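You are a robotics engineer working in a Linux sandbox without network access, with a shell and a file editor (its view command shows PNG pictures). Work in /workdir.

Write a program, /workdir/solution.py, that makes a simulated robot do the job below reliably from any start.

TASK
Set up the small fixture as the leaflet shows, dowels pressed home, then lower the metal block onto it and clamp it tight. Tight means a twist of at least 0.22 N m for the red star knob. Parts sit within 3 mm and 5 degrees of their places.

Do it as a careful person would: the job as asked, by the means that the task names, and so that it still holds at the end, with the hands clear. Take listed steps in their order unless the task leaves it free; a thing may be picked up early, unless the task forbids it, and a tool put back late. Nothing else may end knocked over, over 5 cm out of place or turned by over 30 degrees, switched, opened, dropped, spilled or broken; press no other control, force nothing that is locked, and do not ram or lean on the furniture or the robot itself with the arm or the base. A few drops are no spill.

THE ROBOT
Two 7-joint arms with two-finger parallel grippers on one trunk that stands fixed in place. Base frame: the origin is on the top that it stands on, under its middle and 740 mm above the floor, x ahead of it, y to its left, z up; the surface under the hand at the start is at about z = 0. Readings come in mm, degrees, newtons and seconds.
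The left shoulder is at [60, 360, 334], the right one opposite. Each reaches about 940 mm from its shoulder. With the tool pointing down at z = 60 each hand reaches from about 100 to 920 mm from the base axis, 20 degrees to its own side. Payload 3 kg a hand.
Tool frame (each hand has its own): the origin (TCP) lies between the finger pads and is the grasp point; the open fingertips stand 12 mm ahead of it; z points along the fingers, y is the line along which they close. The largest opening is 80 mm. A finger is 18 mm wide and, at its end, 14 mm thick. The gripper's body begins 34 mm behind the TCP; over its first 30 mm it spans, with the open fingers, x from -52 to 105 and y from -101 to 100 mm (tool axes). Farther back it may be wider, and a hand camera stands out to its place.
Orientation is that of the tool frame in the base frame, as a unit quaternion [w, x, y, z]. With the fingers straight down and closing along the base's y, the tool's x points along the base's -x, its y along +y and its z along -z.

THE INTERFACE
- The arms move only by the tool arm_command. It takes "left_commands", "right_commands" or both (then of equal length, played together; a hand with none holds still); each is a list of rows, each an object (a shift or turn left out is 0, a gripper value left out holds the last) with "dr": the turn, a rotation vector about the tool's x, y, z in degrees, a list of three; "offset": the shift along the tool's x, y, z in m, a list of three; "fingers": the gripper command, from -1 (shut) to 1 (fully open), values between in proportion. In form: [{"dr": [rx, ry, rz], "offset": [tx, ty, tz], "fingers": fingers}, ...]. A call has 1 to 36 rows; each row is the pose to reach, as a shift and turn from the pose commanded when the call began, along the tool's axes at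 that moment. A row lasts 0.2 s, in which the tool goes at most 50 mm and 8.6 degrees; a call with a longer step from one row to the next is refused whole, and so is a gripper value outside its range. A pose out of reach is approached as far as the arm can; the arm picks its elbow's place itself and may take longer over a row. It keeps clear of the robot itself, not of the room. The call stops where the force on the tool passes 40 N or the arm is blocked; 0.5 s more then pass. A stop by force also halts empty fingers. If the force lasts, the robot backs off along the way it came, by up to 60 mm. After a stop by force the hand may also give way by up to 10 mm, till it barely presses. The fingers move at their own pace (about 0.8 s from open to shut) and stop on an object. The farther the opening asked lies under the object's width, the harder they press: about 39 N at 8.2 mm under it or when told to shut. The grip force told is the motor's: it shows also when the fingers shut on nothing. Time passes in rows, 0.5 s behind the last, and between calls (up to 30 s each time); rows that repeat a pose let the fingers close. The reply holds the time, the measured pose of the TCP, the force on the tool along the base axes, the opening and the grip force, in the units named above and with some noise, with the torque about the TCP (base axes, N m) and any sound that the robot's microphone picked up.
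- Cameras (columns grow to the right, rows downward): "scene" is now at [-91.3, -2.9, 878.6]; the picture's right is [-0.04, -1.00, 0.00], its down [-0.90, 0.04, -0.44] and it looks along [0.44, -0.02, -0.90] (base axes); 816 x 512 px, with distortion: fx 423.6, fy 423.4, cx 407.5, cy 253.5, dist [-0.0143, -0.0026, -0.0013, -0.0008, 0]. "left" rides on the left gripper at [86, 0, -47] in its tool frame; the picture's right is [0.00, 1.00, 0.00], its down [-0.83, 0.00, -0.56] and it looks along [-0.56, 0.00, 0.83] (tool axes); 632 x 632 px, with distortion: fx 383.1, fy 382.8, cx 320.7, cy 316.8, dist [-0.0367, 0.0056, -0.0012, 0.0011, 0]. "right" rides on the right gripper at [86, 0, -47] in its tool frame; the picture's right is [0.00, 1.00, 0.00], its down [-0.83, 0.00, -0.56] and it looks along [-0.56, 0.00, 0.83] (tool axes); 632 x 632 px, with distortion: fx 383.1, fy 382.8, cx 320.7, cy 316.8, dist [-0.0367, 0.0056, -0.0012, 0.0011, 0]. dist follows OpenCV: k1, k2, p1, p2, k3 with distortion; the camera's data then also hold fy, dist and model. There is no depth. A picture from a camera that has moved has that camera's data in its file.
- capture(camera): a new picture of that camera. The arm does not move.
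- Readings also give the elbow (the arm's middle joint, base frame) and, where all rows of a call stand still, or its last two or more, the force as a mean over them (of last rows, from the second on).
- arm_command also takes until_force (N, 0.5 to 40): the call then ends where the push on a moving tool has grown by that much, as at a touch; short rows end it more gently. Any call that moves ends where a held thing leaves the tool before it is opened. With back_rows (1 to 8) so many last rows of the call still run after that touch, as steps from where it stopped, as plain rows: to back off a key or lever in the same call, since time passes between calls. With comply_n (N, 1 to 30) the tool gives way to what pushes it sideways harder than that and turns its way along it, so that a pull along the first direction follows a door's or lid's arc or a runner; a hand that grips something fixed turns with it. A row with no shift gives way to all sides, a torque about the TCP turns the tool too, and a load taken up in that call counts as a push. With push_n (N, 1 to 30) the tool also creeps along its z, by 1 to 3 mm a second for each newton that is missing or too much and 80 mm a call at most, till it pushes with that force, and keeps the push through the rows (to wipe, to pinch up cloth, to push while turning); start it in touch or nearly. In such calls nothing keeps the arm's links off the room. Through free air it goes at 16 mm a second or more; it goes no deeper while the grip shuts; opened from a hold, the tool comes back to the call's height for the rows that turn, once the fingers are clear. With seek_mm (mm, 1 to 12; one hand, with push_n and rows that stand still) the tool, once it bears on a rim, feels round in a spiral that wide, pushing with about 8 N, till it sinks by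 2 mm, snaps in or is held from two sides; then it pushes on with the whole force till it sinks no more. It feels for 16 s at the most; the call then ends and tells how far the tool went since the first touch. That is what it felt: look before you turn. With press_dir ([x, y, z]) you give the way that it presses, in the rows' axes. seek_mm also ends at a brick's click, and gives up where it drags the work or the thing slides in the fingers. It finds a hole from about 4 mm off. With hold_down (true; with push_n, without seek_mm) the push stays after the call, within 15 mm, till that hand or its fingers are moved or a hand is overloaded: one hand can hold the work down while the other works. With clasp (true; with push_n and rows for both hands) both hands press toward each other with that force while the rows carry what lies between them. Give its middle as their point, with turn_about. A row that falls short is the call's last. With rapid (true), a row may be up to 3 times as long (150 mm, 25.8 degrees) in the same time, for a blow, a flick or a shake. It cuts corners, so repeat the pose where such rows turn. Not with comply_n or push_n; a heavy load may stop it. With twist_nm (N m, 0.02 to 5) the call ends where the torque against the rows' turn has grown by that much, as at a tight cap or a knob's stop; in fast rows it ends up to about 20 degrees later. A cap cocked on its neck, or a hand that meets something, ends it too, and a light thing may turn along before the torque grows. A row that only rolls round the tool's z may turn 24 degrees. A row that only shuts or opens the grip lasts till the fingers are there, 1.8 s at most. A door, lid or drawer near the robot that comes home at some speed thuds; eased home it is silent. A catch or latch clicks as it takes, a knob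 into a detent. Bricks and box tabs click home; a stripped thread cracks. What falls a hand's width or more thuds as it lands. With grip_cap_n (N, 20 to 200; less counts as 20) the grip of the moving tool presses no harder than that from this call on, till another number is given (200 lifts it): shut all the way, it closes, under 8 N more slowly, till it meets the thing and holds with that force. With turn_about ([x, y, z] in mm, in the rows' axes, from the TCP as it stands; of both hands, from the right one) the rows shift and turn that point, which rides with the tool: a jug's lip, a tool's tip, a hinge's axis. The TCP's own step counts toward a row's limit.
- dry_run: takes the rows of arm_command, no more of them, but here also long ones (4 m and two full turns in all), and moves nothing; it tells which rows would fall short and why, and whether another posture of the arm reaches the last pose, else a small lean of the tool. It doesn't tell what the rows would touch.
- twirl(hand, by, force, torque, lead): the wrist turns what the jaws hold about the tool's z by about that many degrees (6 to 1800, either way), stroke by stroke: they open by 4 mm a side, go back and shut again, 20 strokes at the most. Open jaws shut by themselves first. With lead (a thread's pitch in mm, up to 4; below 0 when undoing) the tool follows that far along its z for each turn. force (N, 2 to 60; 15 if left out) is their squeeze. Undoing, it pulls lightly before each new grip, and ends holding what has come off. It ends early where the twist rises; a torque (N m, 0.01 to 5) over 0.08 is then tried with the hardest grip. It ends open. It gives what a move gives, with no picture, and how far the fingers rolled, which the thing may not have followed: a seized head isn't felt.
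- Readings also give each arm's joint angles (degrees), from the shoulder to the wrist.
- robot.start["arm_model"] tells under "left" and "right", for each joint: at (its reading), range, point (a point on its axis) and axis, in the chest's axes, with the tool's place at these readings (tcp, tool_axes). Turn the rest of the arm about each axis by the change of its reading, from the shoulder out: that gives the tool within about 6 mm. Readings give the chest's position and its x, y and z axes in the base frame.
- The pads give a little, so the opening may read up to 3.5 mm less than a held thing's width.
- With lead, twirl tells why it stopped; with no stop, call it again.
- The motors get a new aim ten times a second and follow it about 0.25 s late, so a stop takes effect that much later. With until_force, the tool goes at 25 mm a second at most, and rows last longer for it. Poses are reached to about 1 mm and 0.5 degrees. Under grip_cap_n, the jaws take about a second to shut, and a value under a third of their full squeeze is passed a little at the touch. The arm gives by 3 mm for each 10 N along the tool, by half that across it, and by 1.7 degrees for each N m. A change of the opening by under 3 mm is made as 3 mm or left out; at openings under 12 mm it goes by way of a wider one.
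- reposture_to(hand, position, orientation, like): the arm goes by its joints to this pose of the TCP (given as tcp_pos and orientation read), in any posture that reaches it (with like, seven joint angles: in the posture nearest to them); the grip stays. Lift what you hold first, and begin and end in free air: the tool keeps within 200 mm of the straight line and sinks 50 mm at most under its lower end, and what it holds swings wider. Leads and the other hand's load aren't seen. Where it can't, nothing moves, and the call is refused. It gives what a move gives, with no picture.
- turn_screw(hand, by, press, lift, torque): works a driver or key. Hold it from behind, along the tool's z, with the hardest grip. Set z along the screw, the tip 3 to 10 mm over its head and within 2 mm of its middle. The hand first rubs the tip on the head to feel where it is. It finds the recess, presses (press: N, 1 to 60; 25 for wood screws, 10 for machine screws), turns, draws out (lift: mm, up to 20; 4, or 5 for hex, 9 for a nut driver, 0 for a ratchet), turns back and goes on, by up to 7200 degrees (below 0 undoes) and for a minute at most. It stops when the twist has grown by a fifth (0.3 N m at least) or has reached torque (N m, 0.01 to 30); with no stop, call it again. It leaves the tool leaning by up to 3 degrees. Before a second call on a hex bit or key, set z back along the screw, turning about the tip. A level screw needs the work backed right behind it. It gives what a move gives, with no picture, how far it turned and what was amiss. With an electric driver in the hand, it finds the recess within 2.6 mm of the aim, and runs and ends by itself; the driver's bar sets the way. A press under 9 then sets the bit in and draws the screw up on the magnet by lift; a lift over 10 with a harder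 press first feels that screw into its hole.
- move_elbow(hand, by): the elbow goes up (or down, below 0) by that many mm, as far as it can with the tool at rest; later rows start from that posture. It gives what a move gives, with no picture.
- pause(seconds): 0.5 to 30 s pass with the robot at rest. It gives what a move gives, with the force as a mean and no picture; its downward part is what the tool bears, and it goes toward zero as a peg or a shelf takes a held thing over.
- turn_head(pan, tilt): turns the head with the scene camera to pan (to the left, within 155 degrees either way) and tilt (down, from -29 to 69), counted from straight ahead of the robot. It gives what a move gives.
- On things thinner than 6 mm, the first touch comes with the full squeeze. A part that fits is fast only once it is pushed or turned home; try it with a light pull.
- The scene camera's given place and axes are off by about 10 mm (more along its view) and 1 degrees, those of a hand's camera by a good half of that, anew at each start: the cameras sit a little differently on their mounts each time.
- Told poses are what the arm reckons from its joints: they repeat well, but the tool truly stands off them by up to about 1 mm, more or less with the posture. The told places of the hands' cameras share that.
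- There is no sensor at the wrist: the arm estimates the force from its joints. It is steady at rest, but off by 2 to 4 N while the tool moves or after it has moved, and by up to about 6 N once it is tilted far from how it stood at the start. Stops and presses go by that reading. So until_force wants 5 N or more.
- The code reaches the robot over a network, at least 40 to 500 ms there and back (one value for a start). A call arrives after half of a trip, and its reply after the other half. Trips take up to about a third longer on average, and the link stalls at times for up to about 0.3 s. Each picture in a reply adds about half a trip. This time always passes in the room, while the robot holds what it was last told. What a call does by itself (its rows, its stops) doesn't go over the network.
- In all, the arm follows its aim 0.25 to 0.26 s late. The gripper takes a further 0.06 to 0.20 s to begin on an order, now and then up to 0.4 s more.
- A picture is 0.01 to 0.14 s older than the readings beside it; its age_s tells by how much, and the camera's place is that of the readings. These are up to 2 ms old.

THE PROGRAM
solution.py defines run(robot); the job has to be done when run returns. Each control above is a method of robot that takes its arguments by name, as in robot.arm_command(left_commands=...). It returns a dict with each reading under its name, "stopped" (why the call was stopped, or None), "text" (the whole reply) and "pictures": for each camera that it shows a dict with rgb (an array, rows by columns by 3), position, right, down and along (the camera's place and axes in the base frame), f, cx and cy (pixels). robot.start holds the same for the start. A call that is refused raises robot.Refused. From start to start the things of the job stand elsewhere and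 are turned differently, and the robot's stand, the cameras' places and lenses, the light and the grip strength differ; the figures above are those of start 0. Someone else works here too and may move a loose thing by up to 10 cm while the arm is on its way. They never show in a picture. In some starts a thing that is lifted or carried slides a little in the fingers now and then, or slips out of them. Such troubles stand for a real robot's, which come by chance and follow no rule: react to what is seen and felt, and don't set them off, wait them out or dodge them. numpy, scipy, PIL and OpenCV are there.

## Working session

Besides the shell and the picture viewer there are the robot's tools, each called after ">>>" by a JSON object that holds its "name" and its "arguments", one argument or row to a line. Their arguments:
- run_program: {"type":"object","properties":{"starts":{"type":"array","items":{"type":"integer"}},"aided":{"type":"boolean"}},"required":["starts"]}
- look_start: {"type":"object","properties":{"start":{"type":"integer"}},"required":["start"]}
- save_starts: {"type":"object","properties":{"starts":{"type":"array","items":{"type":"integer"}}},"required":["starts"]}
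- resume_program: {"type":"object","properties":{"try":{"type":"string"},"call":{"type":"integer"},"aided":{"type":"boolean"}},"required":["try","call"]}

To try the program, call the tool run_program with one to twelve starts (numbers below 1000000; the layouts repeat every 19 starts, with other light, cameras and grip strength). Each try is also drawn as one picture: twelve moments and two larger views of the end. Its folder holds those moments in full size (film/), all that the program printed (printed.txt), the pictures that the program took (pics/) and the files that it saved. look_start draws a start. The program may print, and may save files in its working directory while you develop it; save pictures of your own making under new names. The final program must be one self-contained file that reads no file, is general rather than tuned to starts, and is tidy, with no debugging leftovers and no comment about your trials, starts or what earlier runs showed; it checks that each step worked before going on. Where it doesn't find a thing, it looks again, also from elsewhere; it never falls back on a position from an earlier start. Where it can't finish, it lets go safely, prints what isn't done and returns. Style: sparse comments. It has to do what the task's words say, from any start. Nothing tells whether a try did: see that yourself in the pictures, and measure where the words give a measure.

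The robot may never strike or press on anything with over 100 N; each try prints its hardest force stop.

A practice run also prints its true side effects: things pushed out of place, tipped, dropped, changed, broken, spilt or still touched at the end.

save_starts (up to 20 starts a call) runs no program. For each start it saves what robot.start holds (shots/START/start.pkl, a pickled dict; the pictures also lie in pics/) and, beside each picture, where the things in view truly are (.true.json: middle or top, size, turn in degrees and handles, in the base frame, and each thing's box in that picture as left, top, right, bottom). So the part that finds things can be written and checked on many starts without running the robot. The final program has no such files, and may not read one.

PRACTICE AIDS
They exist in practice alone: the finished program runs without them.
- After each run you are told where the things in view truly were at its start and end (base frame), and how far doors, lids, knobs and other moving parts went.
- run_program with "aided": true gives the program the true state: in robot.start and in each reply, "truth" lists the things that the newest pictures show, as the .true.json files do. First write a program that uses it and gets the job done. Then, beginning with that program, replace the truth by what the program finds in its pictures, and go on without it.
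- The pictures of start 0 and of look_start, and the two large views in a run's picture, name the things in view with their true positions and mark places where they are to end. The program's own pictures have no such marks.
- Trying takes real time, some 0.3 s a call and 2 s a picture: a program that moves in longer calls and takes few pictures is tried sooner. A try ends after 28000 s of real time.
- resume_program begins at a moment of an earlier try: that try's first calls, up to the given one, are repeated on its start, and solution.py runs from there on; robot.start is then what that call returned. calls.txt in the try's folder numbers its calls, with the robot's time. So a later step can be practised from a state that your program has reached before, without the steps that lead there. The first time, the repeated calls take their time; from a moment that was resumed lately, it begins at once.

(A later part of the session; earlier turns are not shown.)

>>> {"name": "run_program", "arguments": {
  "starts": [60,57,63,71,90,58,59,61],
  "aided": true
}}

```text
start 60: the program ran to its end; ended at 1803 s after 754 calls; force stops 0; side effects: none; picture: runs/034_start60/film.png
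truly, at the start (base frame, mm): pallet plate middle [293.0, 187.0, 9.0], turned 180.0 degrees; metal block middle [339.0, -334.0, 29.0], turned 104.0 degrees; clamp strap middle [231.0, -277.0, 6.0], turned 8.0 degrees; thin dowel middle [220.0, 1.0, 6.0], turned 38.0 degrees; thick dowel middle [315.0, 24.0, 8.0], turned 113.0 degrees; leaflet middle [587.0, -58.0, 133.0], turned -81.0 degrees; dowel holder middle [415.0, 70.0, 8.0], turned -90.0 degrees
truly, at the end (base frame, mm): pallet plate middle [325.0, -150.0, 59.0], turned -90.0 degrees; metal block middle [325.0, -150.0, 97.0], turned -90.0 degrees; clamp strap middle [380.0, -150.0, 132.0], turned -90.0 degrees; red star knob middle [387.0, -150.0, 150.0], turned -15.0 degrees
Trouble: the right arm was stopped on its way: stopped in row 10 (right hand): the held thing left the tool; the commanded pose is now the measured one
Trouble: the right arm was stopped on its way: stopped in row 3 (right hand): the held thing left the tool; the commanded pose is now the measured one
Trouble: the fingers met something beside the strap
Trouble: the strap is no longer where it was
Trouble: the right arm was stopped on its way: stopped in row 6 (right hand): the held thing left the tool; the commanded pose is now the measured one
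Done: the block is clamped.

start 57: the program ran to its end; ended at 1711 s after 627 calls; force stops 1, the hardest at 40 N; side effects: none; picture: runs/034_start57/film.png
truly, at the start (base frame, mm): pallet plate middle [294.0, 360.0, 9.0], turned 144.0 degrees; metal block middle [273.0, -206.0, 29.0], turned -56.0 degrees; clamp strap middle [477.0, 22.0, 6.0], turned -171.0 degrees; thin dowel middle [211.0, 139.0, 6.0], turned 12.0 degrees; thick dowel middle [354.0, 168.0, 8.0], turned -37.0 degrees; red star knob middle [366.0, -382.0, 12.0], turned 69.0 degrees; leaflet middle [621.0, -71.0, 133.0], turned -88.0 degrees; dowel holder middle [415.0, 220.0, 8.0], turned -90.0 degrees
truly, at the end (base frame, mm): pallet plate middle [325.0, 0.0, 59.0], turned -90.0 degrees; metal block middle [324.0, 0.0, 97.0], turned -90.0 degrees; clamp strap middle [380.0, 0.0, 132.0], turned -90.0 degrees; red star knob middle [387.0, 0.0, 150.0], turned 47.0 degrees
Trouble: the right arm was stopped on its way: stopped in row 16 (right hand): the held thing left the tool; the commanded pose is now the measured one
Trouble: the knob slipped out
Trouble: the left arm was stopped on its way: stopped in row 7 (left hand): the held thing left the tool; the commanded pose is now the measured one
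Done: the block is clamped.

start 63: the program ran to its end; ended at 3797 s after 1671 calls; force stops 0; side effects: none; picture: runs/034_start63/film.png
truly, at the start (base frame, mm): pallet plate middle [76.0, 140.0, 9.0], turned -46.0 degrees; metal block middle [205.0, -197.0, 29.0], turned -11.0 degrees; clamp strap middle [343.0, -392.0, 6.0], turned -141.0 degrees; thin dowel middle [298.0, 193.0, 6.0], turned -25.0 degrees; thick dowel middle [210.0, -104.0, 8.0], turned 30.0 degrees; red star knob middle [375.0, -202.0, 12.0], turned -110.0 degrees; leaflet middle [549.0, -33.0, 133.0], turned -97.0 degrees; dowel holder middle [365.0, 220.0, 8.0], turned -90.0 degrees
truly, at the end (base frame, mm): pallet plate middle [275.0, 0.0, 59.0], turned -90.0 degrees; metal block middle [205.0, -197.0, 29.0], turned -11.0 degrees; clamp strap middle [343.0, -392.0, 6.0], turned -141.0 degrees; thin dowel middle [275.0, 33.0, 68.0], turned 128.0 degrees; thick dowel middle [23.0, -193.0, 8.0], turned 119.0 degrees; red star knob middle [375.0, -202.0, 12.0], turned -110.0 degrees
Trouble: the right arm was stopped on its way: stopped in row 8 (right hand): the held thing left the tool; the commanded pose is now the measured one
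Trouble: the thick lies where no hand can get at it
Trouble: the thick lies where no hand can get at it
Trouble: the thick lies where no hand can get at it
Trouble: the thick lies where no hand can get at it
Trouble: the thick lies where no hand can get at it
Trouble: the thick lies where no hand can get at it
Trouble: the thick lies where no hand can get at it
Trouble: the thick lies where no hand can get at it
Trouble: the thick lies where no hand can get at it
Not done: pressing the thick dowel home, lowering the block, laying the strap on, tightening the knob

start 71: the program ran to its end; ended at 1137 s after 473 calls; force stops 1, the hardest at 40 N; side effects: none; picture: runs/034_start71/film.png
truly, at the start (base frame, mm): pallet plate middle [173.0, 216.0, 9.0], turned 151.0 degrees; metal block middle [382.0, -243.0, 29.0], turned 126.0 degrees; clamp strap middle [198.0, -56.0, 6.0], turned 142.0 degrees; thin dowel middle [437.0, 64.0, 6.0], turned 162.0 degrees; thick dowel middle [238.0, 67.0, 8.0], turned -176.0 degrees; red star knob middle [189.0, -286.0, 12.0], turned 168.0 degrees; leaflet middle [581.0, -57.0, 133.0], turned -92.0 degrees; dowel holder middle [415.0, 170.0, 8.0], turned -90.0 degrees
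truly, at the end (base frame, mm): pallet plate middle [325.0, -50.0, 59.0], turned -90.0 degrees; metal block middle [325.0, -51.0, 97.0], turned -90.0 degrees; clamp strap middle [380.0, -50.0, 132.0], turned -90.0 degrees; red star knob middle [387.0, -50.0, 150.0], turned -126.0 degrees
Done: the block is clamped.

start 90: the program ran to its end; ended at 1279 s after 551 calls; force stops 0; side effects: none; picture: runs/034_start90/film.png
truly, at the start (base frame, mm): pallet plate middle [173.0, 216.0, 9.0], turned 151.0 degrees; metal block middle [382.0, -243.0, 29.0], turned 126.0 degrees; clamp strap middle [198.0, -56.0, 6.0], turned 142.0 degrees; thin dowel middle [437.0, 64.0, 6.0], turned 162.0 degrees; thick dowel middle [238.0, 67.0, 8.0], turned -176.0 degrees; red star knob middle [189.0, -286.0, 12.0], turned 168.0 degrees; leaflet middle [581.0, -57.0, 133.0], turned -92.0 degrees; dowel holder middle [415.0, 170.0, 8.0], turned -90.0 degrees
truly, at the end (base frame, mm): pallet plate middle [325.0, -50.0, 59.0], turned -90.0 degrees; metal block middle [325.0, -50.0, 97.0], turned -90.0 degrees; clamp strap middle [380.0, -50.0, 132.0], turned -90.0 degrees; red star knob middle [387.0, -50.0, 150.0], turned 155.0 degrees
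Trouble: the thick is no longer where it was
Done: the block is clamped.

start 58: the program ran to its end; ended at 1258 s after 478 calls; force stops 0; side effects: none; picture: runs/034_start58/film.png
truly, at the start (base frame, mm): pallet plate middle [191.0, 181.0, 9.0], turned 170.0 degrees; metal block middle [256.0, -305.0, 29.0], turned 151.0 degrees; clamp strap middle [393.0, -452.0, 6.0], turned 107.0 degrees; thin dowel middle [354.0, 129.0, 6.0], turned 161.0 degrees; thick dowel middle [384.0, 77.0, 8.0], turned -137.0 degrees; red star knob middle [602.0, -300.0, 12.0], turned 88.0 degrees; leaflet middle [587.0, -14.0, 133.0], turned -93.0 degrees; dowel holder middle [415.0, 170.0, 8.0], turned -90.0 degrees
truly, at the end (base frame, mm): pallet plate middle [190.0, 180.0, 9.0], turned 174.0 degrees; metal block middle [256.0, -305.0, 29.0], turned 151.0 degrees; clamp strap middle [393.0, -452.0, 6.0], turned 107.0 degrees; thin dowel middle [354.0, 129.0, 6.0], turned 161.0 degrees; thick dowel middle [384.0, 77.0, 8.0], turned -137.0 degrees; red star knob middle [602.0, -300.0, 12.0], turned 88.0 degrees
Trouble: the plate was not lifted
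Trouble: the plate is no longer where it was
Trouble: the plate is no longer where it was
Trouble: the plate is no longer where it was
Trouble: the plate is no longer where it was
Trouble: the plate is no longer where it was
Trouble: the plate is no longer where it was
Trouble: the plate is no longer where it was
Trouble: the plate is no longer where it was
Trouble: the plate is no longer where it was
Not done: laying the plate on its pins, pressing the thin dowel home, pressing the thick dowel home, lowering the block, laying the strap on, tightening the knob

start 59: the program ran to its end; ended at 1097 s after 495 calls; force stops 0; side effects: none; picture: runs/034_start59/film.png
truly, at the start (base frame, mm): pallet plate middle [245.0, 259.0, 9.0], turned 41.0 degrees; metal block middle [147.0, -57.0, 29.0], turned 180.0 degrees; clamp strap middle [179.0, -253.0, 6.0], turned 63.0 degrees; thin dowel middle [301.0, 420.0, 6.0], turned 106.0 degrees; thick dowel middle [168.0, 54.0, 8.0], turned -172.0 degrees; red star knob middle [405.0, -249.0, 12.0], turned 110.0 degrees; leaflet middle [623.0, -6.0, 133.0], turned -88.0 degrees; dowel holder middle [415.0, 270.0, 8.0], turned -90.0 degrees
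truly, at the end (base frame, mm): pallet plate middle [325.0, 50.0, 59.0], turned -90.0 degrees; metal block middle [325.0, 49.0, 97.0], turned -90.0 degrees; clamp strap middle [380.0, 50.0, 132.0], turned -90.0 degrees; red star knob middle [387.0, 50.0, 150.0], turned -93.0 degrees
Done: the block is clamped.

start 61: the program ran to its end; ended at 1003 s after 444 calls; force stops 0; side effects: none; picture: runs/034_start61/film.png
truly, at the start (base frame, mm): pallet plate middle [149.0, 163.0, 9.0], turned -87.0 degrees; metal block middle [267.0, -259.0, 29.0], turned -42.0 degrees; clamp strap middle [397.0, -311.0, 6.0], turned 20.0 degrees; thin dowel middle [262.0, 160.0, 6.0], turned 25.0 degrees; thick dowel middle [306.0, 195.0, 8.0], turned 6.0 degrees; red star knob middle [206.0, -114.0, 12.0], turned -63.0 degrees; leaflet middle [553.0, -61.0, 133.0], turned -87.0 degrees; dowel holder middle [365.0, 220.0, 8.0], turned -90.0 degrees
truly, at the end (base frame, mm): pallet plate middle [275.0, 0.0, 59.0], turned -90.0 degrees; metal block middle [275.0, 0.0, 97.0], turned -90.0 degrees; clamp strap middle [330.0, 0.0, 132.0], turned -90.0 degrees; red star knob middle [337.0, 0.0, 150.0], turned 56.0 degrees
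Trouble: the thick is no longer where it was
Done: the block is clamped.
```

```bash
cd /workdir; grep -h twists runs/034*/log.txt; grep -n "Trouble" runs/034_start58/log.txt | head -3; awk '/> mount plate/{n++} n>=1' runs/034_start58/log.txt | cut -c1-260 | head -110
```

```text
   PRINT twists -7 [24. 20.  7.  8. 23.  3. 11.  6. 44. 43. 36. 44. 49.]
   PRINT twists 3 [ 46.  41.  35.  33.  41.  26.  35.  14.  30.  16.   6. -12. -18. -13.  25.  31.  66.  44.  44.  53.  42.  75.  65.  70.]
   PRINT twists 2 [ 11.  18.   5.  23.  30.  25.  21.  36.  36.  36.  40.  51.  40.   5.  17.  10.   9.  -1.  -2. -13. -21. -36.  14.  14.  32.  43.  48.  34.]
   PRINT twists -8 [23. 36. 25. 24. 20. 14.  8.  9. 61. 62. 75. 68.]
   PRINT twists 0 [16. 15. -6.  8. 26. 29. 25. 19. 42. 49. 44.]
   PRINT twists -13 [32. 38. 33. 21. 13. 37. 77. 72.]
   PRINT twists 2 [ 21.  12.  -1.  30.  26.  32.  26.  20.  25.  20.  23.  36.  36.  33.   9.  -2.  -7.  13. -14. -10. -26.  34.  59.  44.]
   PRINT twists 5 [ -6. -22. -30. -10.  18.  47.  47.  71.  58.  85.]
   PRINT twists -9 [22. 22. 25. 22. 24. 40. 29. 43. 27. 50. 51.]
   PRINT twists 9 [ 18.  11.  30.  24.  26.  14.   9.   2. -22. -25.   2.  31.  30.  24.  39.  42.  53.  49.  46.  52.  52.  45.  36.  46.  32.  34.  26.  29.]
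   PRINT twists 23 [  1.  18.   2.  -4. -16.  -6.   9.  13.  18.   6.  38.   1.  33.  16.  17.  23.  27.  34.  69.  57.]
   PRINT twists 13 [-4. 59. 87. 48. 96.]
61: PRINT Trouble: the plate was not lifted
99: PRINT Trouble: the plate is no longer where it was
151: PRINT Trouble: the plate is no longer where it was
 > mount plate
  > bring plate
   > inspect plate
    > survey
     #49 t86 arm_co r [ 427.9 -618.5  400.9] f [-0.1  1.6 -1.4] o 80.1 q [-32 -20  -3 129  -1  70 -34]  
     pic 010 scene #50 ([191.0, 181.0, 9.0], 170.0, 0)
     = []
    #53 t96 arm_co l [226.  122.3 134. ] f [1.9 1.  0.5] o 80.1 q [  2  11  54 145 -10  75   5]  
    #54 t97 arm_co l [225.9 122.3 121.5] f [-0.1  0.5 -1.3] o 80.1 q [  2  14  53 145 -12  73   7]  
    pic 011 left #55 ([191.0, 181.0, 9.0], 170.0, 0)
    <[191.2 181.9   9.2] y-101.1>
   #57 t106 arm_co l [427.9 618.3 400.2] f [ 1.3 -1.1 -0.6] o 80.1 q [-38 -20   3 129   1  70 -36]  
   #58 t107 arm_co l [428.9 618.3 400.2] f [ 0.2 -0.3  0.1] o 80.1 q [-38 -19   3 129   1  70 -36]  
   > pick right plate <[191.2 181.9   9.2] y-101.1>
    #61 t109 arm_co r [ 427.8 -618.3  400.8] f [ 0.   1.7 -1.8] o 72.0 q [-32 -20  -3 129  -1  70 -34]  
    #63 t117 arm_co r [336.  -29.2 188.7] f [0.  0.3 0.7] o 72.0 q [  5   0  40 141  20  54  39]  
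    #64 t121 arm_co r [214.4 178.2  67.3] f [-1.5 -1.1  0.2] o 72.0 q [ 29  39  39 120   9  37  66]  
    pic 012 right #65 ([191.0, 181.0, 9.0], 170.0, 0)
    fit plate [ 0.6 -1.6  0. ] [-0.   0.   1.8] q 0.89 at [191.8 180.3   9.2]
    #66 t123 arm_co r [215.5 176.7  38.6] f [-0.2 -0.2  1.9] o 72.0 q [ 31  43  37 118   8  36  65] {'until_force': 10} 
    #67 t125 arm_co r [215.6 176.6  21.4] f [-0.8 -0.2 -0.5] o 72.0 q [ 32  45  36 117   7  35  64] {'until_force': 10} 
    #68 t126 arm_co r [215.8 176.1  16.7] f [-0.2  0.3  0.4] o 72.0 q [ 32  45  35 117   7  34  64] {'until_force': 10} 
    pic 013 right #69 ([191.0, 181.0, 9.0], 170.0, 0)
    fit plate [-0.2 -0.   0.2] [-0.   0.   0.1] q 0.85 at [191.6 180.2   9.4]
    #70 t128 arm_co r [215.6 176.1  16.8] f [0.1 0.4 0.7] o 55.9 q [ 32  45  35 117   7  34  64]  
    #71 t129 arm_co r [215.7 175.9  41.6] f [0.6 0.3 1.4] o 33.5 q [ 31  42  37 119   8  36  64]  stopped in row 6 (right hand): the held thing left the tool; the commanded pose is now the measured one
 PRINT Trouble: the plate was not lifted
 > recover plate
  #72 t130 pause r [215.7 175.9  41.5] f [0.6 0.1 1.4] o 0.0 q [ 31  42  37 119   8  36  64] {'seconds': 0.5} 
  #73 t132 pause r [215.7 175.9  41.6] f [0.6 0.2 1.4] o 0.0 q [ 31  42  37 119   8  36  64] {'seconds': 0.5} 
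  #74 t134 arm_co r [215.2 175.5 101.6] f [-0.5 -0.2  0.5] o 0.0 q [ 28  34  41 120  11  42  65]  
 > mount plate
  > set_right plate
   > locate plate
    > survey
     #76 t142 arm_co r [ 489.9 -387.7  321.4] f [ 1.1  1.1 -1.8] o 0.0 q [-20 -15  16 134   4  69  -4]  
     #77 t146 arm_co r [ 428.  -617.7  400.3] f [ 0.3  0.  -1. ] o 0.0 q [-30 -20  -5 129  -2  70 -33]  
     pic 014 scene #78 ([190.0, 180.0, 9.0], 174.0, 0)
     = []
    > hunt plate [191.2 181.9   9.2] list
     #81 t154 arm_co l [212.9 163.1 236. ] f [ 0.7  0.  -0.5] o 80.1 q [  6 -35  44 157  22  83 -12]  
     pic 015 left #82 ([190.0, 180.0, 9.0], 174.0, 0)
     #84 t162 arm_co l [428.9 618.3 400.7] f [ 1.1  0.3 -1.5] o 80.1 q [-37 -19   2 129   0  70 -35]  
     #86 t164 arm_co r [ 427.9 -617.7  400.2] f [ 0.4  0.5 -0.9] o 79.6 q [-30 -20  -5 129  -2  70 -33]  
     #88 t172 arm_co r [292.3   2.5 262.7] f [ 0.8 -0.1  0.3] o 79.6 q [ 20 -19  37 146  14  50 -50]  
     #89 t174 arm_co r [232.6 108.9 220.7] f [0.6 0.7 0.7] o 79.6 q [ 24   1  46 136  -1  43 -50]  
     pic 016 right #90 ([190.0, 180.0, 9.0], 174.0, 0)
     #92 t183 arm_co r [ 464.6 -504.9  373.5] f [ 1.2 -0.1 -0.6] o 79.6 q [-21 -22   1 136   0  67 -43]  
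     #93 t185 arm_co r [ 428.5 -618.1  400.7] f [-0.1  0.4 -0.3] o 79.6 q [-31 -19  -3 129  -1  70 -34]  
     #96 t193 arm_co l [196.9 152.8 233.9] f [ 0.8  0.2 -1.9] o 80.1 q [ 17 -39  47 159  13  78 -35]  
     pic 017 left #97 ([190.0, 180.0, 9.0], 174.0, 0)
     PRINT best False <[184.2 173.9  15.2] y-95.1> [-2.5  3.1 99.9] q 0.64
     PRINT best True <[184.4 174.   16. ] y-95.2> [ -1.9   2.1 100. ] q 0.65
     = (<[184.2 173.9  15.2] y-95.1>, 0.6368)
    = <[184.2 173.9  15.2] y-95.1>
   > carry_off plate takewhile
    dry_run: left hand would fall short: row 11, 12, 13, 14 (row 11: joint 4 at its end (1 is at the shoulder); short by 20.0 mm and 5.0 degrees; another posture of the arm reaches the last pose)
    #100 t231 arm_co l [429.1 618.1 399.8] f [ 1.2  0.3 -1.2] o 80.1 q [-38 -19   2 129   1  70 -36]  
    > pick right plate <[184.2 173.9  15.2] y-95.1>
     #103 t233 arm_co r [ 428.7 -618.   400.7] f [0.4 0.1 0.6] o 71.5 q [-32 -19  -3 129  -1  70 -34]  
     #105 t241 arm_co r [295.4  -3.4 179.6] f [ 1.3  0.5 -0.3] o 71.5 q [ -4 -14  65 154  12  28  54]  
     #106 t245 arm_co r [184.5 173.7  71.1] f [-0.4  0.4  0.7] o 71.5 q [-57 -35 139 128  24  26  71]  
     pic 018 right #107 ([190.0, 180.0, 9.0], 174.0, 0)
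     fit plate [-0.6  0.7 -0.1] [-0.   0.   1.5] q 0.15 at [183.5 174.7  15.1]
 PRINT Trouble: the plate is no longer where it was
 > recover plate
  #108 t246 pause r [184.5 173.7  71.2] f [-0.4  0.3  0.6] o 71.5 q [-57 -35 139 128  24  26  71] {'seconds': 0.5} 
  #109 t247 pause r [184.5 173.7  71.2] f [-0.4  0.3  0.7] o 71.5 q [-57 -35 139 128  24  26  71] {'seconds': 0.5} 
  #110 t249 arm_co r [184.5 173.6 131. ] f [ 0.8  1.  -1.3] o 71.5 q [-49 -28 130 129  18  32  74]  
 > mount plate
  > set_right plate
   > locate plate
    > survey
     dry_run: right hand would fall short: row 1, 2 (row 1: the arm would meet the other arm; short by 153.0 mm and 0.0 degrees; another posture of the arm reaches the last pose)
     dry_run: right hand would fall short: row 1, 2 (row 1: the arm would meet the other arm; short by 153.0 mm and 0.0 degrees; another posture of the arm reaches the last pose)
     dry_run: right hand would fall short: row 1, 2 (row 1: the arm would meet the other arm; short by 153.0 mm and 0.0 degrees; another posture of the arm reaches the last pose)
     dry_run: right hand would fall short: row 1, 2 (row 1: the arm would meet the other arm; short by 153.0 mm and 0.0 degrees; another posture of the arm reaches the last pose)
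     dry_run: right hand would fall short: row 1, 2 (row 1: the arm would meet the other arm; short by 153.0 mm and 0.0 degrees; another posture of the arm reaches the last pose)
     dry_run: right hand would fall short: row 1, 2 (row 1: the arm would meet the other arm; short by 153.0 mm and 0.0 degrees; another posture of the arm reaches the last pose)
     #118 t261 arm_co r [ 487.  -339.   318.3] f [ 0.6  2.  -0.4] o 71.5 q [-103   57  117  141  -53   76   45]  
     #119 t265 arm_co r [ 429.8 -618.1  400.8] f [ 0.9  1.3 -0.2] o 71.5 q [-124   67  120  124  -54  100   10]  
     #120 t267 move_e r [ 430.2 -618.5  400.1] f [0.7 0.9 0.1] o 71.5 q [-164   28  136  128  -20   74  -18] {'by': 400} right hand out of reach, approached as far as the arm can: row 1
     #121 t268 repost r [ 440.8 -608.3  318.2] f [ 0.8 -0.3  1.7] o 71.5 q [-141   24  113  128  -20   74  -18]  
     #122 t270 repost r [ 437.  -602.1  261.5] f [0.6 0.7 1.4] o 71.5 q [-126   15   97  128  -15   73  -22]  
     #123 t271 repost r [ 429.4 -605.4  237.1] f [-0.1 -0.2  1.5] o 71.5 q [-111   10   81  128  -13   73  -24]  
     #124 t272 repost r [ 425.2 -614.7  247.8] f [ 0.6 -0.5  0.5] o 71.5 q [-86   1  54 129  -8  72 -28]  
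     #125 t274 repost r [ 427.2 -621.6  286.8] f [0.9 0.9 0.5] o 71.5 q [-69  -6  36 129  -6  71 -30]  
     #126 t275 repost r [ 430.4 -622.4  342.5] f [0.4 0.5 0. ] o 71.5 q [-54 -13  20 129  -3  71 -33]  
     #127 t276 repost r [ 428.9 -618.3  399.9] f [0.3 1.  0.1] o 71.5 q [-35 -19   0 129   0  70 -35]  
     pic 019 scene #128 ([190.0, 180.0, 9.0], 174.0, 0)
     = []
    > hunt plate [184.2 173.9  15.2] list
     #131 t285 arm_co l [208.5 155.3 239.5] f [1.9 0.3 0.2] o 80.1 q [  5 -36  45 156  23  84 -12]  
     pic 020 left #132 ([190.0, 180.0, 9.0], 174.0, 0)
     #134 t293 arm_co l [429.2 618.1 400.2] f [ 0.5 -0.1 -0.1] o 80.1 q [-38 -19   3 129   1  70 -36]  
     #136 t295 arm_co r [ 429.  -618.2  399.7] f [ 0.8  1.3 -0.4] o 79.6 q [-35 -19   0 129   0  70 -35]  
     #138 t303 arm_co r [291.3   3.  266.8] f [ 0.6  1.8 -0.2] o 79.6 q [ 16 -20  41 145  16  51 -52]  
     #139 t305 arm_co r [226.3 101.8 227.7] f [ 1.1  0.6 -0.5] o 79.6 q [ 19  -2  51 137   3  44 -52]  
     pic 021 right #140 ([190.0, 180.0, 9.0], 174.0, 0)
     #142 t313 arm_co r [ 465.7 -506.6  373.2] f [ 0.9  1.5 -0.6] o 79.6 q [-26 -22   6 136   3  66 -45]  
     #143 t315 arm_co r [ 429.6 -618.3  399.7] f [-0.2  0.1 -1.6] o 79.6 q [-34 -19   0 129   0  70 -35]  
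     #146 t324 arm_co l [189.5 144.8 242.1] f [ 1.1  0.7 -1.7] o 80.1 q [ 17 -40  49 158  15  80 -36]  
     pic 022 left #147 ([190.0, 180.0, 9.0], 174.0, 0)
     PRINT best False <[183.8 173.9  13.6] y-95.3> [-5.4  2.4 99.8] q 0.63
     PRINT best True <[184.2 173.9  15.4] y-95.3> [-4.8  2.6 99.9] q 0.64
     = (<[183.8 173.9  13.6] y-95.3>, 0.6338709677419355)
    = <[183.8 173.9  13.6] y-95.3>
   > carry_off plate takewhile
    dry_run: left hand would fall short: row 11, 12, 13, 14 (row 11: joint 4 at its end (1 is at the shoulder); short by 17.0 mm and 4.0 degrees; another posture of the arm reaches the last pose)
    #150 t362 arm_co l [429.  618.5 398.8] f [ 2.  -0.7  0.1] o 80.1 q [-37 -19   2 129   1  70 -36]  
```

```bash
cd /workdir && cat src/2_camera.py; cat src/3_search.py
```

```text
# ---------------------------------------------------------------- pictures

class View:
    """A picture with its camera, whose told pose is corrected by `mount`."""

    def __init__(self, picture, mount=np.eye(4), cover=()):
        u, _, vt = np.linalg.svd(np.array([picture["right"], picture["down"], picture["along"]]).T)
        self.told = pose(picture["position"])
        self.told[:3, :3] = u @ vt
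        self.pose = self.told @ mount
        self.focal = np.array([picture["f"], picture.get("fy", picture["f"])])
        self.centre = np.array([picture["cx"], picture["cy"]])
        self.lens = np.array(picture.get("dist", np.zeros(5)), float)
        self.image = cv2.GaussianBlur(picture["rgb"].astype(np.float32), (0, 0), 0.7)
        self.cover = list(cover)

    @property
    def eye(self):
        return self.pose[:3, 3]

    def project(self, points, camera=None):
        camera = self.pose if camera is None else camera
        c = (np.asarray(points, float) - camera[:3, 3]) @ camera[:3, :3]
        depth = np.maximum(c[..., 2], 1)
        x, y = np.clip(c[..., 0] / depth, -1.6, 1.6), np.clip(c[..., 1] / depth, -1.6, 1.6)
        k1, k2, p1, p2, k3 = self.lens
        r = x * x + y * y
        g = 1 + r * (k1 + r * (k2 + r * k3))
        bent = np.stack([x * g + 2 * p1 * x * y + p2 * (r + 2 * x * x), y * g + p1 * (r + 2 * y * y) + 2 * p2 * x * y], -1)
        return bent * self.focal + self.centre

    def contains(self, uv, border=5):
        height, width = self.image.shape[:2]
        return (uv >= border).all(-1) & (uv[..., 0] < width - border) & (uv[..., 1] < height - border)

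    def sample(self, uv, image=None):
        uv = uv.astype(np.float32)
        return cv2.remap(self.image if image is None else image, uv[..., 0], uv[..., 1], cv2.INTER_LINEAR,
                         borderMode=cv2.BORDER_REPLICATE)

    def colours(self, points):
        return self.sample(self.project(points)[None])[0]

    def find_edges(self, points, directions, reach):
        """The best edge within `reach` pixels across each sample: its place, normal and strength."""
        uv = self.project(points)
        along = self.project(points + 0.1 * directions) - uv
        along /= norm(along, axis=1)[:, None] + 1e-12
        normal = np.c_[-along[:, 1], along[:, 0]]
        steps = np.arange(-reach - 1.5, reach + 1.6, 0.5)
        centres = uv[:, None] + normal[:, None] * steps[:, None]
        profile = np.mean([self.sample(centres + k * along[:, None]) for k in range(-2, 3)], 0)
        slope = norm(profile[:, 2:] - profile[:, :-2], axis=2)
        steps, inner = steps[1:-1], slope[:, 1:-1]
        score = inner * ((inner >= slope[:, :-2]) & (inner > slope[:, 2:])) * np.exp(-0.5 * (steps[1:-1] / reach) ** 2)
        rows, best = np.arange(len(uv)), score.argmax(1) + 1
        before, peak, after = (slope[rows, best + k] for k in (-1, 0, 1))
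        offset = steps[best] + np.clip(0.25 * (before - after) / np.minimum(before - 2 * peak + after, -1e-6), -0.3, 0.3)
        return uv + normal * offset[:, None], normal, peak * (score.max(1) > 0)


def own_edges(view, shape, T):
    """Samples of the marks and the outline that a shape shows to the view."""
    eye = apply(inv(T), view.eye)
    sight = eye - shape.marks[:, :3]
    parts = [shape.marks[(sight * shape.marks[:, 6:]).sum(1) > 0.2 * norm(sight, axis=1), :6]]
    if shape.hull is None:
        parts[0] = parts[0][~hidden(eye, parts[0][:, :3] + (0, 0, 3), shape.boxes[1:], 1.5)]
    elif ((apply(T, shape.hull) - view.eye) @ view.pose[:3, 2]).min() > 10:
        uv = view.project(apply(T, shape.hull))
        ring = cv2.convexHull(uv.astype(np.float32), returnPoints=False)[:, 0]
        for a, b in zip(ring, np.roll(ring, -1)) if len(ring) > 2 else ():
            n = min(40, int(norm(uv[a] - uv[b]) / 4) + 1)
            parts.append(line(shape.hull[a], shape.hull[b], n, 0.5 / n))
    return np.vstack(parts)


def visible_edges(view, members, T, boxes):
    """Edge samples that the view can see of a group: its members' names with their poses in it."""
    found = []
    for name, place in members.items():
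        edges = own_edges(view, SHAPES[name], T @ place)
        edges = np.c_[apply(place, edges[:, :3]), edges[:, 3:] @ place[:3, :3].T]
        points = apply(T, edges[:, :3])
        others = boxes_of({other: T @ P for other, P in members.items() if other != name})
        found.append(edges[view.contains(view.project(points)) & ~hidden(view.eye, points, [*view.cover, *boxes, *others], 1.5)])
    return np.vstack(found)


def solve(misfit, x, spread, scale, rounds=3):
    """Robust least squares for pixel misfits, with x held near zero by its spread."""
    hold = np.diag((0.5 * max(1, scale) / np.asarray(spread, float)) ** 2)
    for _ in range(rounds):
        r = misfit(x)
        J = np.stack([(misfit(x + 0.01 * e) - r) / 0.01 for e in np.eye(len(x))], 1)
        weighted = J.T * (0.2 / (1 + (r / scale) ** 2))
        x = x - np.linalg.solve(weighted @ J + hold, weighted @ r + hold @ x)
    return x


def match(view, members, T, boxes, reach):
    """Pairs a group's samples with edges. Gives the samples' count and a misfit function of pose and camera."""
    edges = visible_edges(view, members, T, boxes)
    if len(edges) < 8:
        return 0, lambda T, camera=None: np.zeros(0)
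    found, normal, strength = view.find_edges(apply(T, edges[:, :3]), edges[:, 3:] @ T[:3, :3].T, reach)
    good = strength > 2.5
    points, found, normal = edges[good, :3], found[good], normal[good]
    return len(edges), lambda T, camera=None: ((view.project(apply(T, points), camera) - found) * normal).sum(1)


def fit(views, members, T, spread, boxes=(), reaches=(8, 5, 3, 2, 1.5), about=None):
    """Moves a pose, by `spread` in the frame `about`, onto the pictures' edges. Gives it and the share that fits."""
    about = pose(T[:3, 3]) if about is None else about
    rest, x = inv(about) @ T, np.zeros(6)

    def misfit(x):
        return np.concatenate([pair(about @ twist(x) @ rest) for pair in pairs])

    for reach in reaches:
        counts, pairs = zip(*(match(view, members, about @ twist(x) @ rest, boxes, reach) for view in views))
        if not sum(counts):
            return T, 0.0
        x = solve(misfit, x, spread, max(0.5, reach / 3))
    return about @ twist(x) @ rest, float((np.abs(misfit(x)) < 1).sum() / sum(counts))


def calibrate(views, fixture, boxes):
    """The fixture's pose and the camera's true mount from views that were each fitted to the fixture alone."""
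    spread = [30, 30, 0.3, 0.15, 0.15, 10, 10, 10, 20, 1.5, 1.5, 1.5]
    pairs = [match(view, alone("fixture"), own, boxes, 2)[1] for view, own in views]
    x = np.zeros(12)
    for scale in (10, 3, 1, 0.5):
        def misfit(x):
            return np.concatenate([pair(fixture @ twist(x), view.told @ twist(x[6:]))
                                   for pair, (view, _) in zip(pairs, views)])
        x = solve(misfit, x, spread, scale)
    return fixture @ twist(x), twist(x[6:]), float(np.median(np.abs(misfit(x))))


# ---------------------------------------------------------------- finding things

WORK_AREA = (-20, 720, -660, 620)
# The face that a thing turns upward: its middle's x, its height, its size in x and y, and the search's cell.
FACES = {"fixture": (31.5, 10, 153, 196, 4), "leaflet": (14, 8, 28, 420, 4), "block": (0, 58, 53, 101, 3),
         "holder": (0, 15, 46, 111, 3), "plate": (0, 18, 56, 158, 3), "strap": (0, 12, 98, 24, 2.5),
         "knob": (0, 20, 34, 34, 2), "thick": (0, 9, 26, 15, 2), "thin": (0, 7, 26, 11, 2)}

RIVALS = {"block": "holder", "holder": "block"}


def around(T, radius):
    return T[0, 3] - radius, T[0, 3] + radius, T[1, 3] - radius, T[1, 3] + radius


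def refit(view, name, T, boxes=(), slack=4):
    """Fits a thing that lies on the table and is known to about `slack` mm."""
    reach = np.clip(slack * view.focal[0] / norm(T[:3, 3] - view.eye), 2, 14)
    spread = [2 * slack, 2 * slack, 0.2, 0.05, 0.05, 0.01 if name == "knob" else 8 if name in DOWELS else 3]
    return fit([view], alone(name), T, spread, boxes, np.geomspace(reach, 1.5, 5))


def refit_along(view, name, T, boxes):
    """Fits a thing whose long sides are surer than its ends."""
    best = T, fits = refit(view, name, T, boxes)
    if fits < 0.75 and name in ("plate", "block", "strap"):
        long = np.eye(3)[SHAPES[name].half.argmax()]
        best = max((refit(view, name, T @ pose(long * by), boxes) for by in (-27, -18, -9, 9, 18, 27)), key=lambda pair: pair[1])
    return best if best[1] > fits + 0.15 else (T, fits)


class Finder:
    """Looks for things that lie on the mat in one view."""

    def __init__(self, view):
        self.view, self.boxes = view, []
        red, green, blue = np.moveaxis(np.log(view.image + 6), 2, 0)
        self.green, self.greenness = green, green - (red + blue) / 2
        mat = np.median(self.greenness[self.greenness > np.percentile(self.greenness, 97) - 0.13])
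        self.red = ramp(red - green, 0.2, 0.5)
        self.yellow = ramp(green - blue, 0.4, 0.6) * ramp(red - green, -0.15, -0.05)
        self.foreign = np.maximum(ramp(mat - self.greenness, 0.05, 0.15), np.maximum(self.red, self.yellow))
        self.free = np.ones_like(self.foreign)
        self.explain(view.cover)

    def explain(self, boxes):
        """Takes what is known out of the search."""
        self.boxes += boxes
        for B, half in boxes:
            points = apply(B, corners(half + 1.5))
            if ((points - self.view.eye) @ self.view.pose[:3, 2]).min() > 5:
                cv2.fillConvexPoly(self.free, cv2.convexHull(self.view.project(points).round().astype(np.int32)), 0)

    def read(self, cue, T, points):
        return self.view.sample(self.view.project(apply(T, np.array(points, ndmin=3))), cue)

    def mat_end(self):
        """How far ahead the mat reaches."""
        x, y = np.mgrid[450:830:3, -600:601:10]
        covered = self.read(self.foreign, np.eye(4), np.dstack([x, y, 0 * x])).mean(1)
        return x[(covered > 0.88).argmax(), 0]

    def candidates(self, name, area):
        """Places where the thing's upper face stands out from the mat, best first, with their scores."""
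        middle, height, length, width, cell = FACES[name]
        radius = np.hypot(length, width) / 2
        n = int(radius / cell) + 5
        x, y = np.mgrid[area[0] - n * cell:area[1] + n * cell:cell, area[2] - n * cell:area[3] + n * cell:cell]
        uv, uv_floor = (self.view.project(np.dstack([x, y, np.full(x.shape, z)])) for z in (height, 0))
        free = self.view.sample(uv, self.free) * self.view.contains(uv, 1)
        cue = self.view.sample(uv, np.maximum(self.red, self.yellow) if name == "knob" else self.foreign)
        inner = (cue - 0.5) * free
        outer = (cue * self.view.sample(uv_floor, self.foreign) - 0.5) * free
        u, v = np.mgrid[-n:n + 1, -n:n + 1] * cell
        best, yaws = np.zeros(x.shape), np.zeros(x.shape)
        step = min(15, np.degrees(2.5 * cell / radius))
        for yaw in {"leaflet": np.arange(-40, 40, step), "knob": [0]}.get(name, np.arange(0, 180, step)):
            c, s = np.cos(np.radians(yaw)), np.sin(np.radians(yaw))
            along, across = u * c + v * s, v * c - u * s
            out = np.maximum(np.abs(along) - length / 2, np.abs(across) - width / 2)
            face = ramp(out, cell / 2, -cell / 2) * (out > -12)
            rim = ramp(out, 0.5, 0.5 + cell) * (out < 4 * cell) * (along < length / 2 if name == "leaflet" else 1)
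            score = (cv2.filter2D(inner, -1, face / face.sum(), borderType=cv2.BORDER_CONSTANT)
                     - cv2.filter2D(outer, -1, rim / rim.sum(), borderType=cv2.BORDER_CONSTANT))
            yaws[score > best] = yaw
            best = np.maximum(best, score)
        x, y, best, yaws = (a[n:-n, n:-n] for a in (x, y, best, yaws))
        found = []
        while len(found) < 3 and best.max() > 0.58:
            k = np.unravel_index(best.argmax(), best.shape)
            found.append((best[k], x[k], y[k], yaws[k]))
            best[np.hypot(x - x[k], y - y[k]) < radius + 3] = 0
        return [(score, lying(name, x, y, yaw + turn) @ pose((-middle, 0, 0)))
                for score, x, y, yaw in found for turn in ((0, 180) if name in ("fixture", "plate", "strap") else (0,))]

    def graded(self, name, area):
        """Fitted poses for a thing, best first, with grades from 0 to 2."""
        found = []
        for score, T in self.candidates(name, area):
            if name != "fixture" or self.read(self.yellow, T, np.linspace((-34, -30, 10), (-34, 30, 10), 12)).mean() > 0.15:
                T, fits = refit_along(self.view, name, T, self.boxes)
                found.append((T, score + fits))
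        return sorted(found, key=lambda pair: -pair[1])

    def find(self, name, area=WORK_AREA):
        """The pose of a thing, or None. Either dowel passes for the other."""
        for T, grade in self.graded(name, area):
            rivals = self.graded(RIVALS[name], around(T, 45)) if name in RIVALS else []
            if grade > max([1.1] + [other for _, other in rivals]):
                return T
        return None

    def dowel_name(self, T):
        """Tells the dowels apart, from close by, by the band that does not mirror the mat."""
        along, across = np.mgrid[-7:7.1, -13:13.1:0.5]
        profile = self.read(self.greenness, raised(T, 1), np.dstack([0 * along, across, along])).mean(0)
        band = np.maximum(np.median(np.r_[profile[:5], profile[-5:]]) - profile, 0)
        return "thick" if band.sum() / 2 > 12.2 * np.sort(band)[-5:].mean() else "thin"

    def facing_front(self, T):
        """The block's pose, turned so that the face with the small holes looks along -x."""
        side = np.sign(apply(inv(T), self.view.eye)[0])
        disc = circle(0, 0, 0, 1)[:, [2, 0, 1]]
        inside, outside = (np.median(self.read(self.green, T, [disc * r + (28 * side, y, z) for z, y, _ in FRONT_HOLES]), 1)
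                           for r in (1.5, 6.5))
        has_holes = np.median(outside - inside) > 0.25
        return T if has_holes == (side < 0) else T @ pose(yaw=180)

    def on_lobe(self, T):
        """The knob's pose, turned so that a lobe points along x."""
        ring = circle(0, 0, 9, 17, 60)[:, :3]
        wave = self.read(self.red, T, ring)[0] @ np.exp(5j * np.arctan2(ring[:, 1], ring[:, 0]))
        return T @ pose(yaw=np.degrees(np.angle(wave)) / 5)


def changes(before, after, known, boxes):
    """Where two pictures from one place differ, outside the known boxes: points on the table or boxes, with their sizes."""
    change = np.log(after.image + 10) - np.log(before.image + 10)
    change = cv2.GaussianBlur(norm(change - np.median(change, (0, 1)), axis=2), (0, 0), 0.8)
    finder = Finder(after)
    finder.explain([(B, half + 8) for B, half in known])
    mask = (change * finder.free > max(0.17, 7 * np.median(change))).astype(np.uint8)
    _, _, stats, middles = cv2.connectedComponentsWithStats(cv2.morphologyEx(mask, cv2.MORPH_CLOSE, np.ones((5, 5))))
    for area, middle in zip(stats[1:, cv2.CC_STAT_AREA], middles[1:]):
        ray = after.pose[:3, :3] @ np.r_[(middle - after.centre) / after.focal, 1]
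        points = after.eye + ray * (np.arange(10, 160, 4)[:, None] - after.eye[2]) / ray[2]
        point = points[hidden(after.eye, points, boxes, 0).argmin()]
        if area > 5 and WORK_AREA[0] < point[0] < WORK_AREA[1] and WORK_AREA[2] < point[1] < WORK_AREA[3]:
            yield point, np.sqrt(area) * norm(point - after.eye) / after.focal[0]


def attitudes(name, leaning):
    """Turns of a part that differ in outline: flat on one of its sides, or leaning."""
    if name in ROUND:
        tilts = (20, 45, 70) if leaning else (0, 90)
        tilts, spins = (tilts, [0]) if name in DOWELS else ([*tilts, *(180 - t for t in tilts if t < 90)], (0, 24, 48))
        return [pose(yaw=yaw, pitch=tilt) @ pose(yaw=spin) for tilt in tilts for yaw in range(0, 360 if tilt % 180 else 1, 15)
                for spin in spins]
    long = FACE_FRAMES["+z"] if name == "strap" else pose(yaw=90)
    leans = itertools.product(range(0, 91, 10), range(0, 180, 20)) if leaning else ((0, 0), (0, 90), (90, 0))
    return [pose(yaw=yaw, pitch=pitch, roll=roll) @ long for pitch, roll in leans
            for yaw in np.arange(0, 360 if pitch % 90 else 180, 8 / max(0.7, np.cos(np.radians(pitch))))]


class Hunt:
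    """Looks for a fallen part in any attitude, in several views of one place."""

    CELL, CELLS = 4, (100, 100, 60)

    def __init__(self, views, name, centre, things):
        self.views, self.name, self.boxes, self.shape = views, name, boxes_of(things), SHAPES[whole(name)]
        self.origin = np.r_[centre[:2] - self.CELL * self.CELLS[0] / 2, 0]
        self.fields = [self.edge_field(view) for view in views]
        grid = self.origin + self.CELL * np.indices(self.CELLS).reshape(3, -1).T
        self.columns = grid[(grid[:, 2] == 0) & (norm(grid[:, :2] - centre[:2], axis=1) < 18 + 0.5 * self.shape.half.max())]
        self.possible = np.ones(len(grid), bool)
        for view in views:
            finder, uv = Finder(view), view.project(grid)
            cue = cv2.dilate(np.maximum(finder.red, finder.yellow) if name == "knob" else finder.foreign, np.ones((9, 9)))
            empty = self.possible & view.contains(uv) & (view.sample(uv.reshape(self.CELLS[0], -1, 2), cue).ravel() < 0.4)
            self.possible[empty] = hidden(view.eye, grid[empty], [*self.boxes, *view.cover], 3)
        self.possible = self.possible.reshape(self.CELLS)
        self.floors = [self.floor(self.boxes), self.floor(boxes_of({"fixture": things["fixture"]})[:1]), np.zeros(self.CELLS[:2])]

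    def cells(self, points):
        return tuple(np.moveaxis(np.clip(np.round((points - self.origin) / self.CELL), 0, np.array(self.CELLS) - 1).astype(int), -1, 0))

    def floor(self, boxes):
        """The height of what stands in each cell."""
        points, heights = skin(boxes, self.CELL - 1), np.zeros(self.CELLS[:2])
        np.maximum.at(heights, self.cells(points)[:2], points[:, 2])
        return heights

    @staticmethod
    def edge_field(view):
        """The edges' doubled directions, spread over some pixels."""
        gradient = cv2.Sobel(view.image, -1, 1, 0) / 8 + 1j * cv2.Sobel(view.image, -1, 0, 1) / 8
        field = (gradient ** 2).sum(2) / ((np.abs(gradient) ** 2).sum(2) + 20)
        return cv2.GaussianBlur(np.dstack([field.real, field.imag]).astype(np.float32), (0, 0), 2.5)

    def places(self, R):
        """Where the part could rest, turned so, without showing against the bare mat."""
        hull = apply(R, self.shape.hull)
        core = hull[::len(hull) // 20] * (1 - 3 / norm(hull, axis=1).max())
        body = apply(R, skin(solid(self.shape.half - 3), 9)) if len(hull) == 24 else core
        under = self.cells(self.columns[:, None] + body)[:2]
        heights = [(floor[under] - body[:, 2]).max(1) + body[:, 2].min() - hull[:, 2].min() for floor in self.floors]
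        found = np.unique(np.vstack([self.columns + Z * z[:, None] for z in heights]), axis=0)
        return found[self.possible[self.cells(found[:, None] + core)].mean(1) > (0.85 if self.name == "knob" else 0.5)]

    def best_place(self, R):
        places = self.places(R)
        if not len(places):
            return 0, R
        scores, middle = np.zeros(len(places)), shifted(R, np.median(places, 0))
        for view, field in zip(self.views, self.fields):
            edges = own_edges(view, self.shape, middle)
            edges = edges[::len(edges) // 40 + 1]
            if not len(edges):
                continue
            along = view.project(apply(middle, edges[:, :3] + edges[:, 3:])) - view.project(apply(middle, edges[:, :3]))
            angle = 2 * np.arctan2(along[:, 0], -along[:, 1])
            uv = view.project(places[:, None] + apply(R, edges[:, :3]))
            scores += ((view.sample(uv, field) * np.c_[np.cos(angle), np.sin(angle)]).sum(2) * view.contains(uv)).mean(1)
        return scores.max(), shifted(R, places[scores.argmax()])

    def fitted(self, T, level=False, reaches=(9, 6, 4, 2.5, 1.5)):
        """A pose moved onto the edges, the share of them that fit, and by how many those outnumber the others."""
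        members, free = alone(whole(self.name)), 0.03 if level else 8
        T, share = fit(self.views, members, T, [8, 8, free, free, free, 8], self.boxes, reaches)
        T = raised(T, max(0, -apply(T, self.shape.hull)[:, 2].min()))
        seen = sum(len(visible_edges(view, members, T, self.boxes)) for view in self.views)
        unseen = sum(len(own_edges(view, self.shape, T)) for view in self.views) - seen
        return T, (share * seen + 0.3 * unseen) / max(1, seen + unseen), (share - 0.35) * seen

    def can_rest(self, T):
        """Only the knob leans without a support."""
        return (self.name == "knob" or np.abs(T[2, :3]).max() > 0.99 or self.name in DOWELS and abs(T[2, 2]) < 0.15
                or distance(apply(T, self.shape.points), self.boxes) < 4)

    def best(self, seeds, leaning):
        ranked = sorted((self.best_place(R) for R in attitudes(self.name, leaning)), key=lambda pair: -pair[0])
        found = [self.fitted(T) for T in seeds]
        found += [self.fitted(T, self.name in DOWELS and not leaning) for score, T in ranked[:30] if score > 0]
        best = max((one for one in found if self.can_rest(one[0])), key=lambda one: one[1], default=(None, 0))
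        if best[1] and self.name not in ROUND:
            turns = itertools.product((0, 180), range(0, 360, 90 if self.name == "block" else 180))
            best = max((self.fitted(best[0] @ pose(yaw=yaw, pitch=pitch), False, (3, 2, 1.5)) for yaw, pitch in turns),
                       key=lambda one: one[2])
        return best[:2]

    def find(self, seeds):
        """The part's likeliest pose, and the share of its edges that fit."""
        flat = self.best(seeds, False)
        leaning = self.best([], True) if flat[1] < 0.72 else flat
        return leaning if leaning[1] > flat[1] + 0.07 else flat
```

```bash
cd /workdir && ls dev/*.py | tr '\n' ' '; grep -l "Hunt" dev/*.py; cat dev/hunt*.py 2>/dev/null | head -60
```

```text
dev/ba.py dev/ba2.py dev/ba3.py dev/base0.py dev/bench.py dev/debug.py dev/ed.py dev/exp1.py dev/exp2.py dev/exp2a.py dev/exp4.py dev/exp5.py dev/exp6.py dev/exp7.py dev/exp8.py dev/exp9.py dev/exp_common.py dev/geo.py dev/kin.py dev/lib.py dev/listtruth.py dev/mont.py dev/ov.py dev/t1.py dev/t10.py dev/t11.py dev/t12.py dev/t13.py dev/t14.py dev/t15.py dev/t16.py dev/t17.py dev/t18.py dev/t19.py dev/t2.py dev/t20.py dev/t21.py dev/t22.py dev/t23.py dev/t24.py dev/t25.py dev/t26.py dev/t27.py dev/t28.py dev/t29.py dev/t3.py dev/t30.py dev/t31.py dev/t32.py dev/t33.py dev/t34.py dev/t35.py dev/t36.py dev/t37.py dev/t38.py dev/t39.py dev/t4.py dev/t5.py dev/t6.py dev/t7.py dev/t8.py dev/t9.py dev/vis.py dev/debug.py
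dev/t22.py
dev/t27.py
```

```bash
cd /workdir && cat dev/t27.py; cat dev/lib.py | head -60; ls runs/034_start58/*.pkl | head -24
```

```text
# re-run the hunts of a run offline: t27.py run name first_pic ...
from ov import *
import os,time
def rehunt(run,name,n0):
    L=[]
    for n in range(n0,n0+3):
        f=glob.glob(f'/workdir/runs/{run}/{n:03d}_*hunt.pkl')
        if f: L.append(load(run,n))
    d0=L[0][0]; F=d0['things']['fixture']; half=SHAPES[name].half
    spot=d0['things'][name][:3,3]-(0,0,half.max()-10)
    views=[]
    for d,v in L: v.pose=F@inv(d['fixture'])@v.pose; views.append(v)
    things={k:T for k,T in d0['things'].items() if k!=name}; things.update({k:F@T for k,T in d0['members'].items()})
    t0=time.time(); T,q=Hunt(views,name,spot,things).find([F@raised(SEATS[name],3)] if norm((F@SEATS[name])[:2,3]-spot[:2])<60 else [])
    from t21 import NAMES
    t=[(t['centre'],t['yaw'],t['tilt']) for d,_ in L for t in d['truth'] or [] if NAMES.get(t['name'])==name][:1]
    print(run,name,n0,spot.round(),t,'->',None if T is None else (T[:3,3],T[2,:3],lies_right(name,T)),'q %.2f %.0fs'%(q,time.time()-t0),flush=True)
    ims=[]
    for d,v in L:
        c=spot if T is None else T[:3,3]
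        im=draw(d,v,[] if T is None else [(alone(whole(name)),T,(255,255,0))],c,(norm(half)+25)*383/norm(v.eye-c),200)
        cv2.putText(im,f'{run[9:]} {n0} {q:.2f}',(5,14),0,0.45,(0,255,255)); ims.append(im)
    return ims
if __name__=='__main__':
    ims=[]
    for a in sys.argv[1:]:
        run,name,n=a.split(':'); ims+=rehunt(run,name,int(n))
    save(ims,9,os.environ.get('OUT','/workdir/dev/a.png'))
import pickle,glob,os,sys,time,json
exec(''.join(open(f).read() for f in sorted(glob.glob('/workdir/src/[1-8]_*.py'))))
np.set_printoptions(suppress=True,precision=2,linewidth=170)
def load(f): return pickle.load(open(f,'rb'))
def bright(im,gam=.6): return np.clip(255*(np.clip(im[:,:,::-1],0,255)/255.)**gam,0,255).astype(np.uint8)
def tile(ims,cols):
    H=max(i.shape[0] for i in ims); W=max(i.shape[1] for i in ims);rows=(len(ims)+cols-1)//cols
    M=np.zeros((rows*H,cols*W,3),np.uint8)
    for k,i in enumerate(ims): M[k//cols*H:k//cols*H+i.shape[0],k%cols*W:k%cols*W+i.shape[1]]=i
    return M
runs/034_start58/001_s_survey.pkl
runs/034_start58/002_l_calibrate.pkl
runs/034_start58/003_l_calibrate.pkl
runs/034_start58/004_l_calibrate.pkl
runs/034_start58/005_l_calibrate.pkl
runs/034_start58/006_r_calibrate.pkl
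runs/034_start58/007_r_calibrate.pkl
runs/034_start58/008_r_calibrate.pkl
runs/034_start58/009_r_calibrate.pkl
runs/034_start58/010_s_survey.pkl
runs/034_start58/011_l_inspect.pkl
runs/034_start58/012_r_pick.pkl
runs/034_start58/013_r_pick.pkl
runs/034_start58/014_s_survey.pkl
runs/034_start58/015_l_hunt.pkl
runs/034_start58/016_r_hunt.pkl
runs/034_start58/017_l_hunt.pkl
runs/034_start58/018_r_pick.pkl
runs/034_start58/019_s_survey.pkl
runs/034_start58/020_l_hunt.pkl
runs/034_start58/021_r_hunt.pkl
runs/034_start58/022_l_hunt.pkl
runs/034_start58/023_r_pick.pkl
runs/034_start58/024_s_survey.pkl
```

```bash
cd /workdir/dev && cat ov.py; sed -i 's/,200)$/,int(os.environ.get("PX",200)))/' t27.py; PX=500 python3 t27.py 034_start58:plate:15
```

```text
import sys, pickle, glob
sys.path.insert(0, '/workdir/dev')
import numpy as np, cv2
G = {}
exec('\n'.join(open(f).read() for f in sorted(glob.glob('/workdir/src/[1-9]_*.py'))), G)
globals().update({k: v for k, v in G.items() if not k.startswith('__')})
np.set_printoptions(suppress=True, precision=2, linewidth=200)
def load(run, n):
    f, = glob.glob(f'/workdir/runs/{run}*/{n:03d}_*.pkl')
    d = pickle.load(open(f, 'rb'))
    if 'tool' in d: v = View(d['pic'], d['mount'], placed(d['tool'], PALM[:1] + finger_boxes(d['opening'])))
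    else: v = View(d['pic']); v.pose = shifted(v.pose, d['shift'])
    return d, v
def draw(d, v, groups, centre=None, half=100, size=500, gamma=0.7):
    img = (255 * (d['pic']['rgb'] / 255.) ** gamma).astype(np.uint8)
    c = np.array(img.shape[1::-1]) / 2 if centre is None else v.project(centre)
    s = size / (2 * half)
    M = np.array([[s, 0, size / 2 - s * c[0]], [0, s, size / 2 - s * c[1]]])
    out = cv2.warpAffine(img, M, (size, size), flags=cv2.INTER_CUBIC)
    for members, T, col in groups:
        e = visible_edges(v, members, T, [])
        for p in v.project(apply(T, e[:, :3])) @ M[:, :2].T + M[:, 2]:
            cv2.circle(out, tuple(np.round(p).astype(int)), 1, col, -1)
    return out
def save(ims, cols=3, name='/workdir/dev/a.png'):
    ims = ims + [np.zeros_like(ims[0])] * (-len(ims) % cols)
    cv2.imwrite(name, np.vstack([np.hstack(ims[i:i + cols]) for i in range(0, len(ims), cols)])[..., ::-1])
034_start58 plate 15 [191. 182.   9.] [([190.0, 180.0, 9.0], 174.0, 0)] -> (array([184.16, 173.93,  15.17]), array([-0.02,  0.03,  1.  ]), np.False_) q 0.64 36s
```

View /workdir/dev/a.png

```text
read_image /workdir/dev/a.png failed: ret.returncode=1, ret.stderr=b'convert: the picture is 4500x500 pixels; each side may be at most 4096\n'
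```

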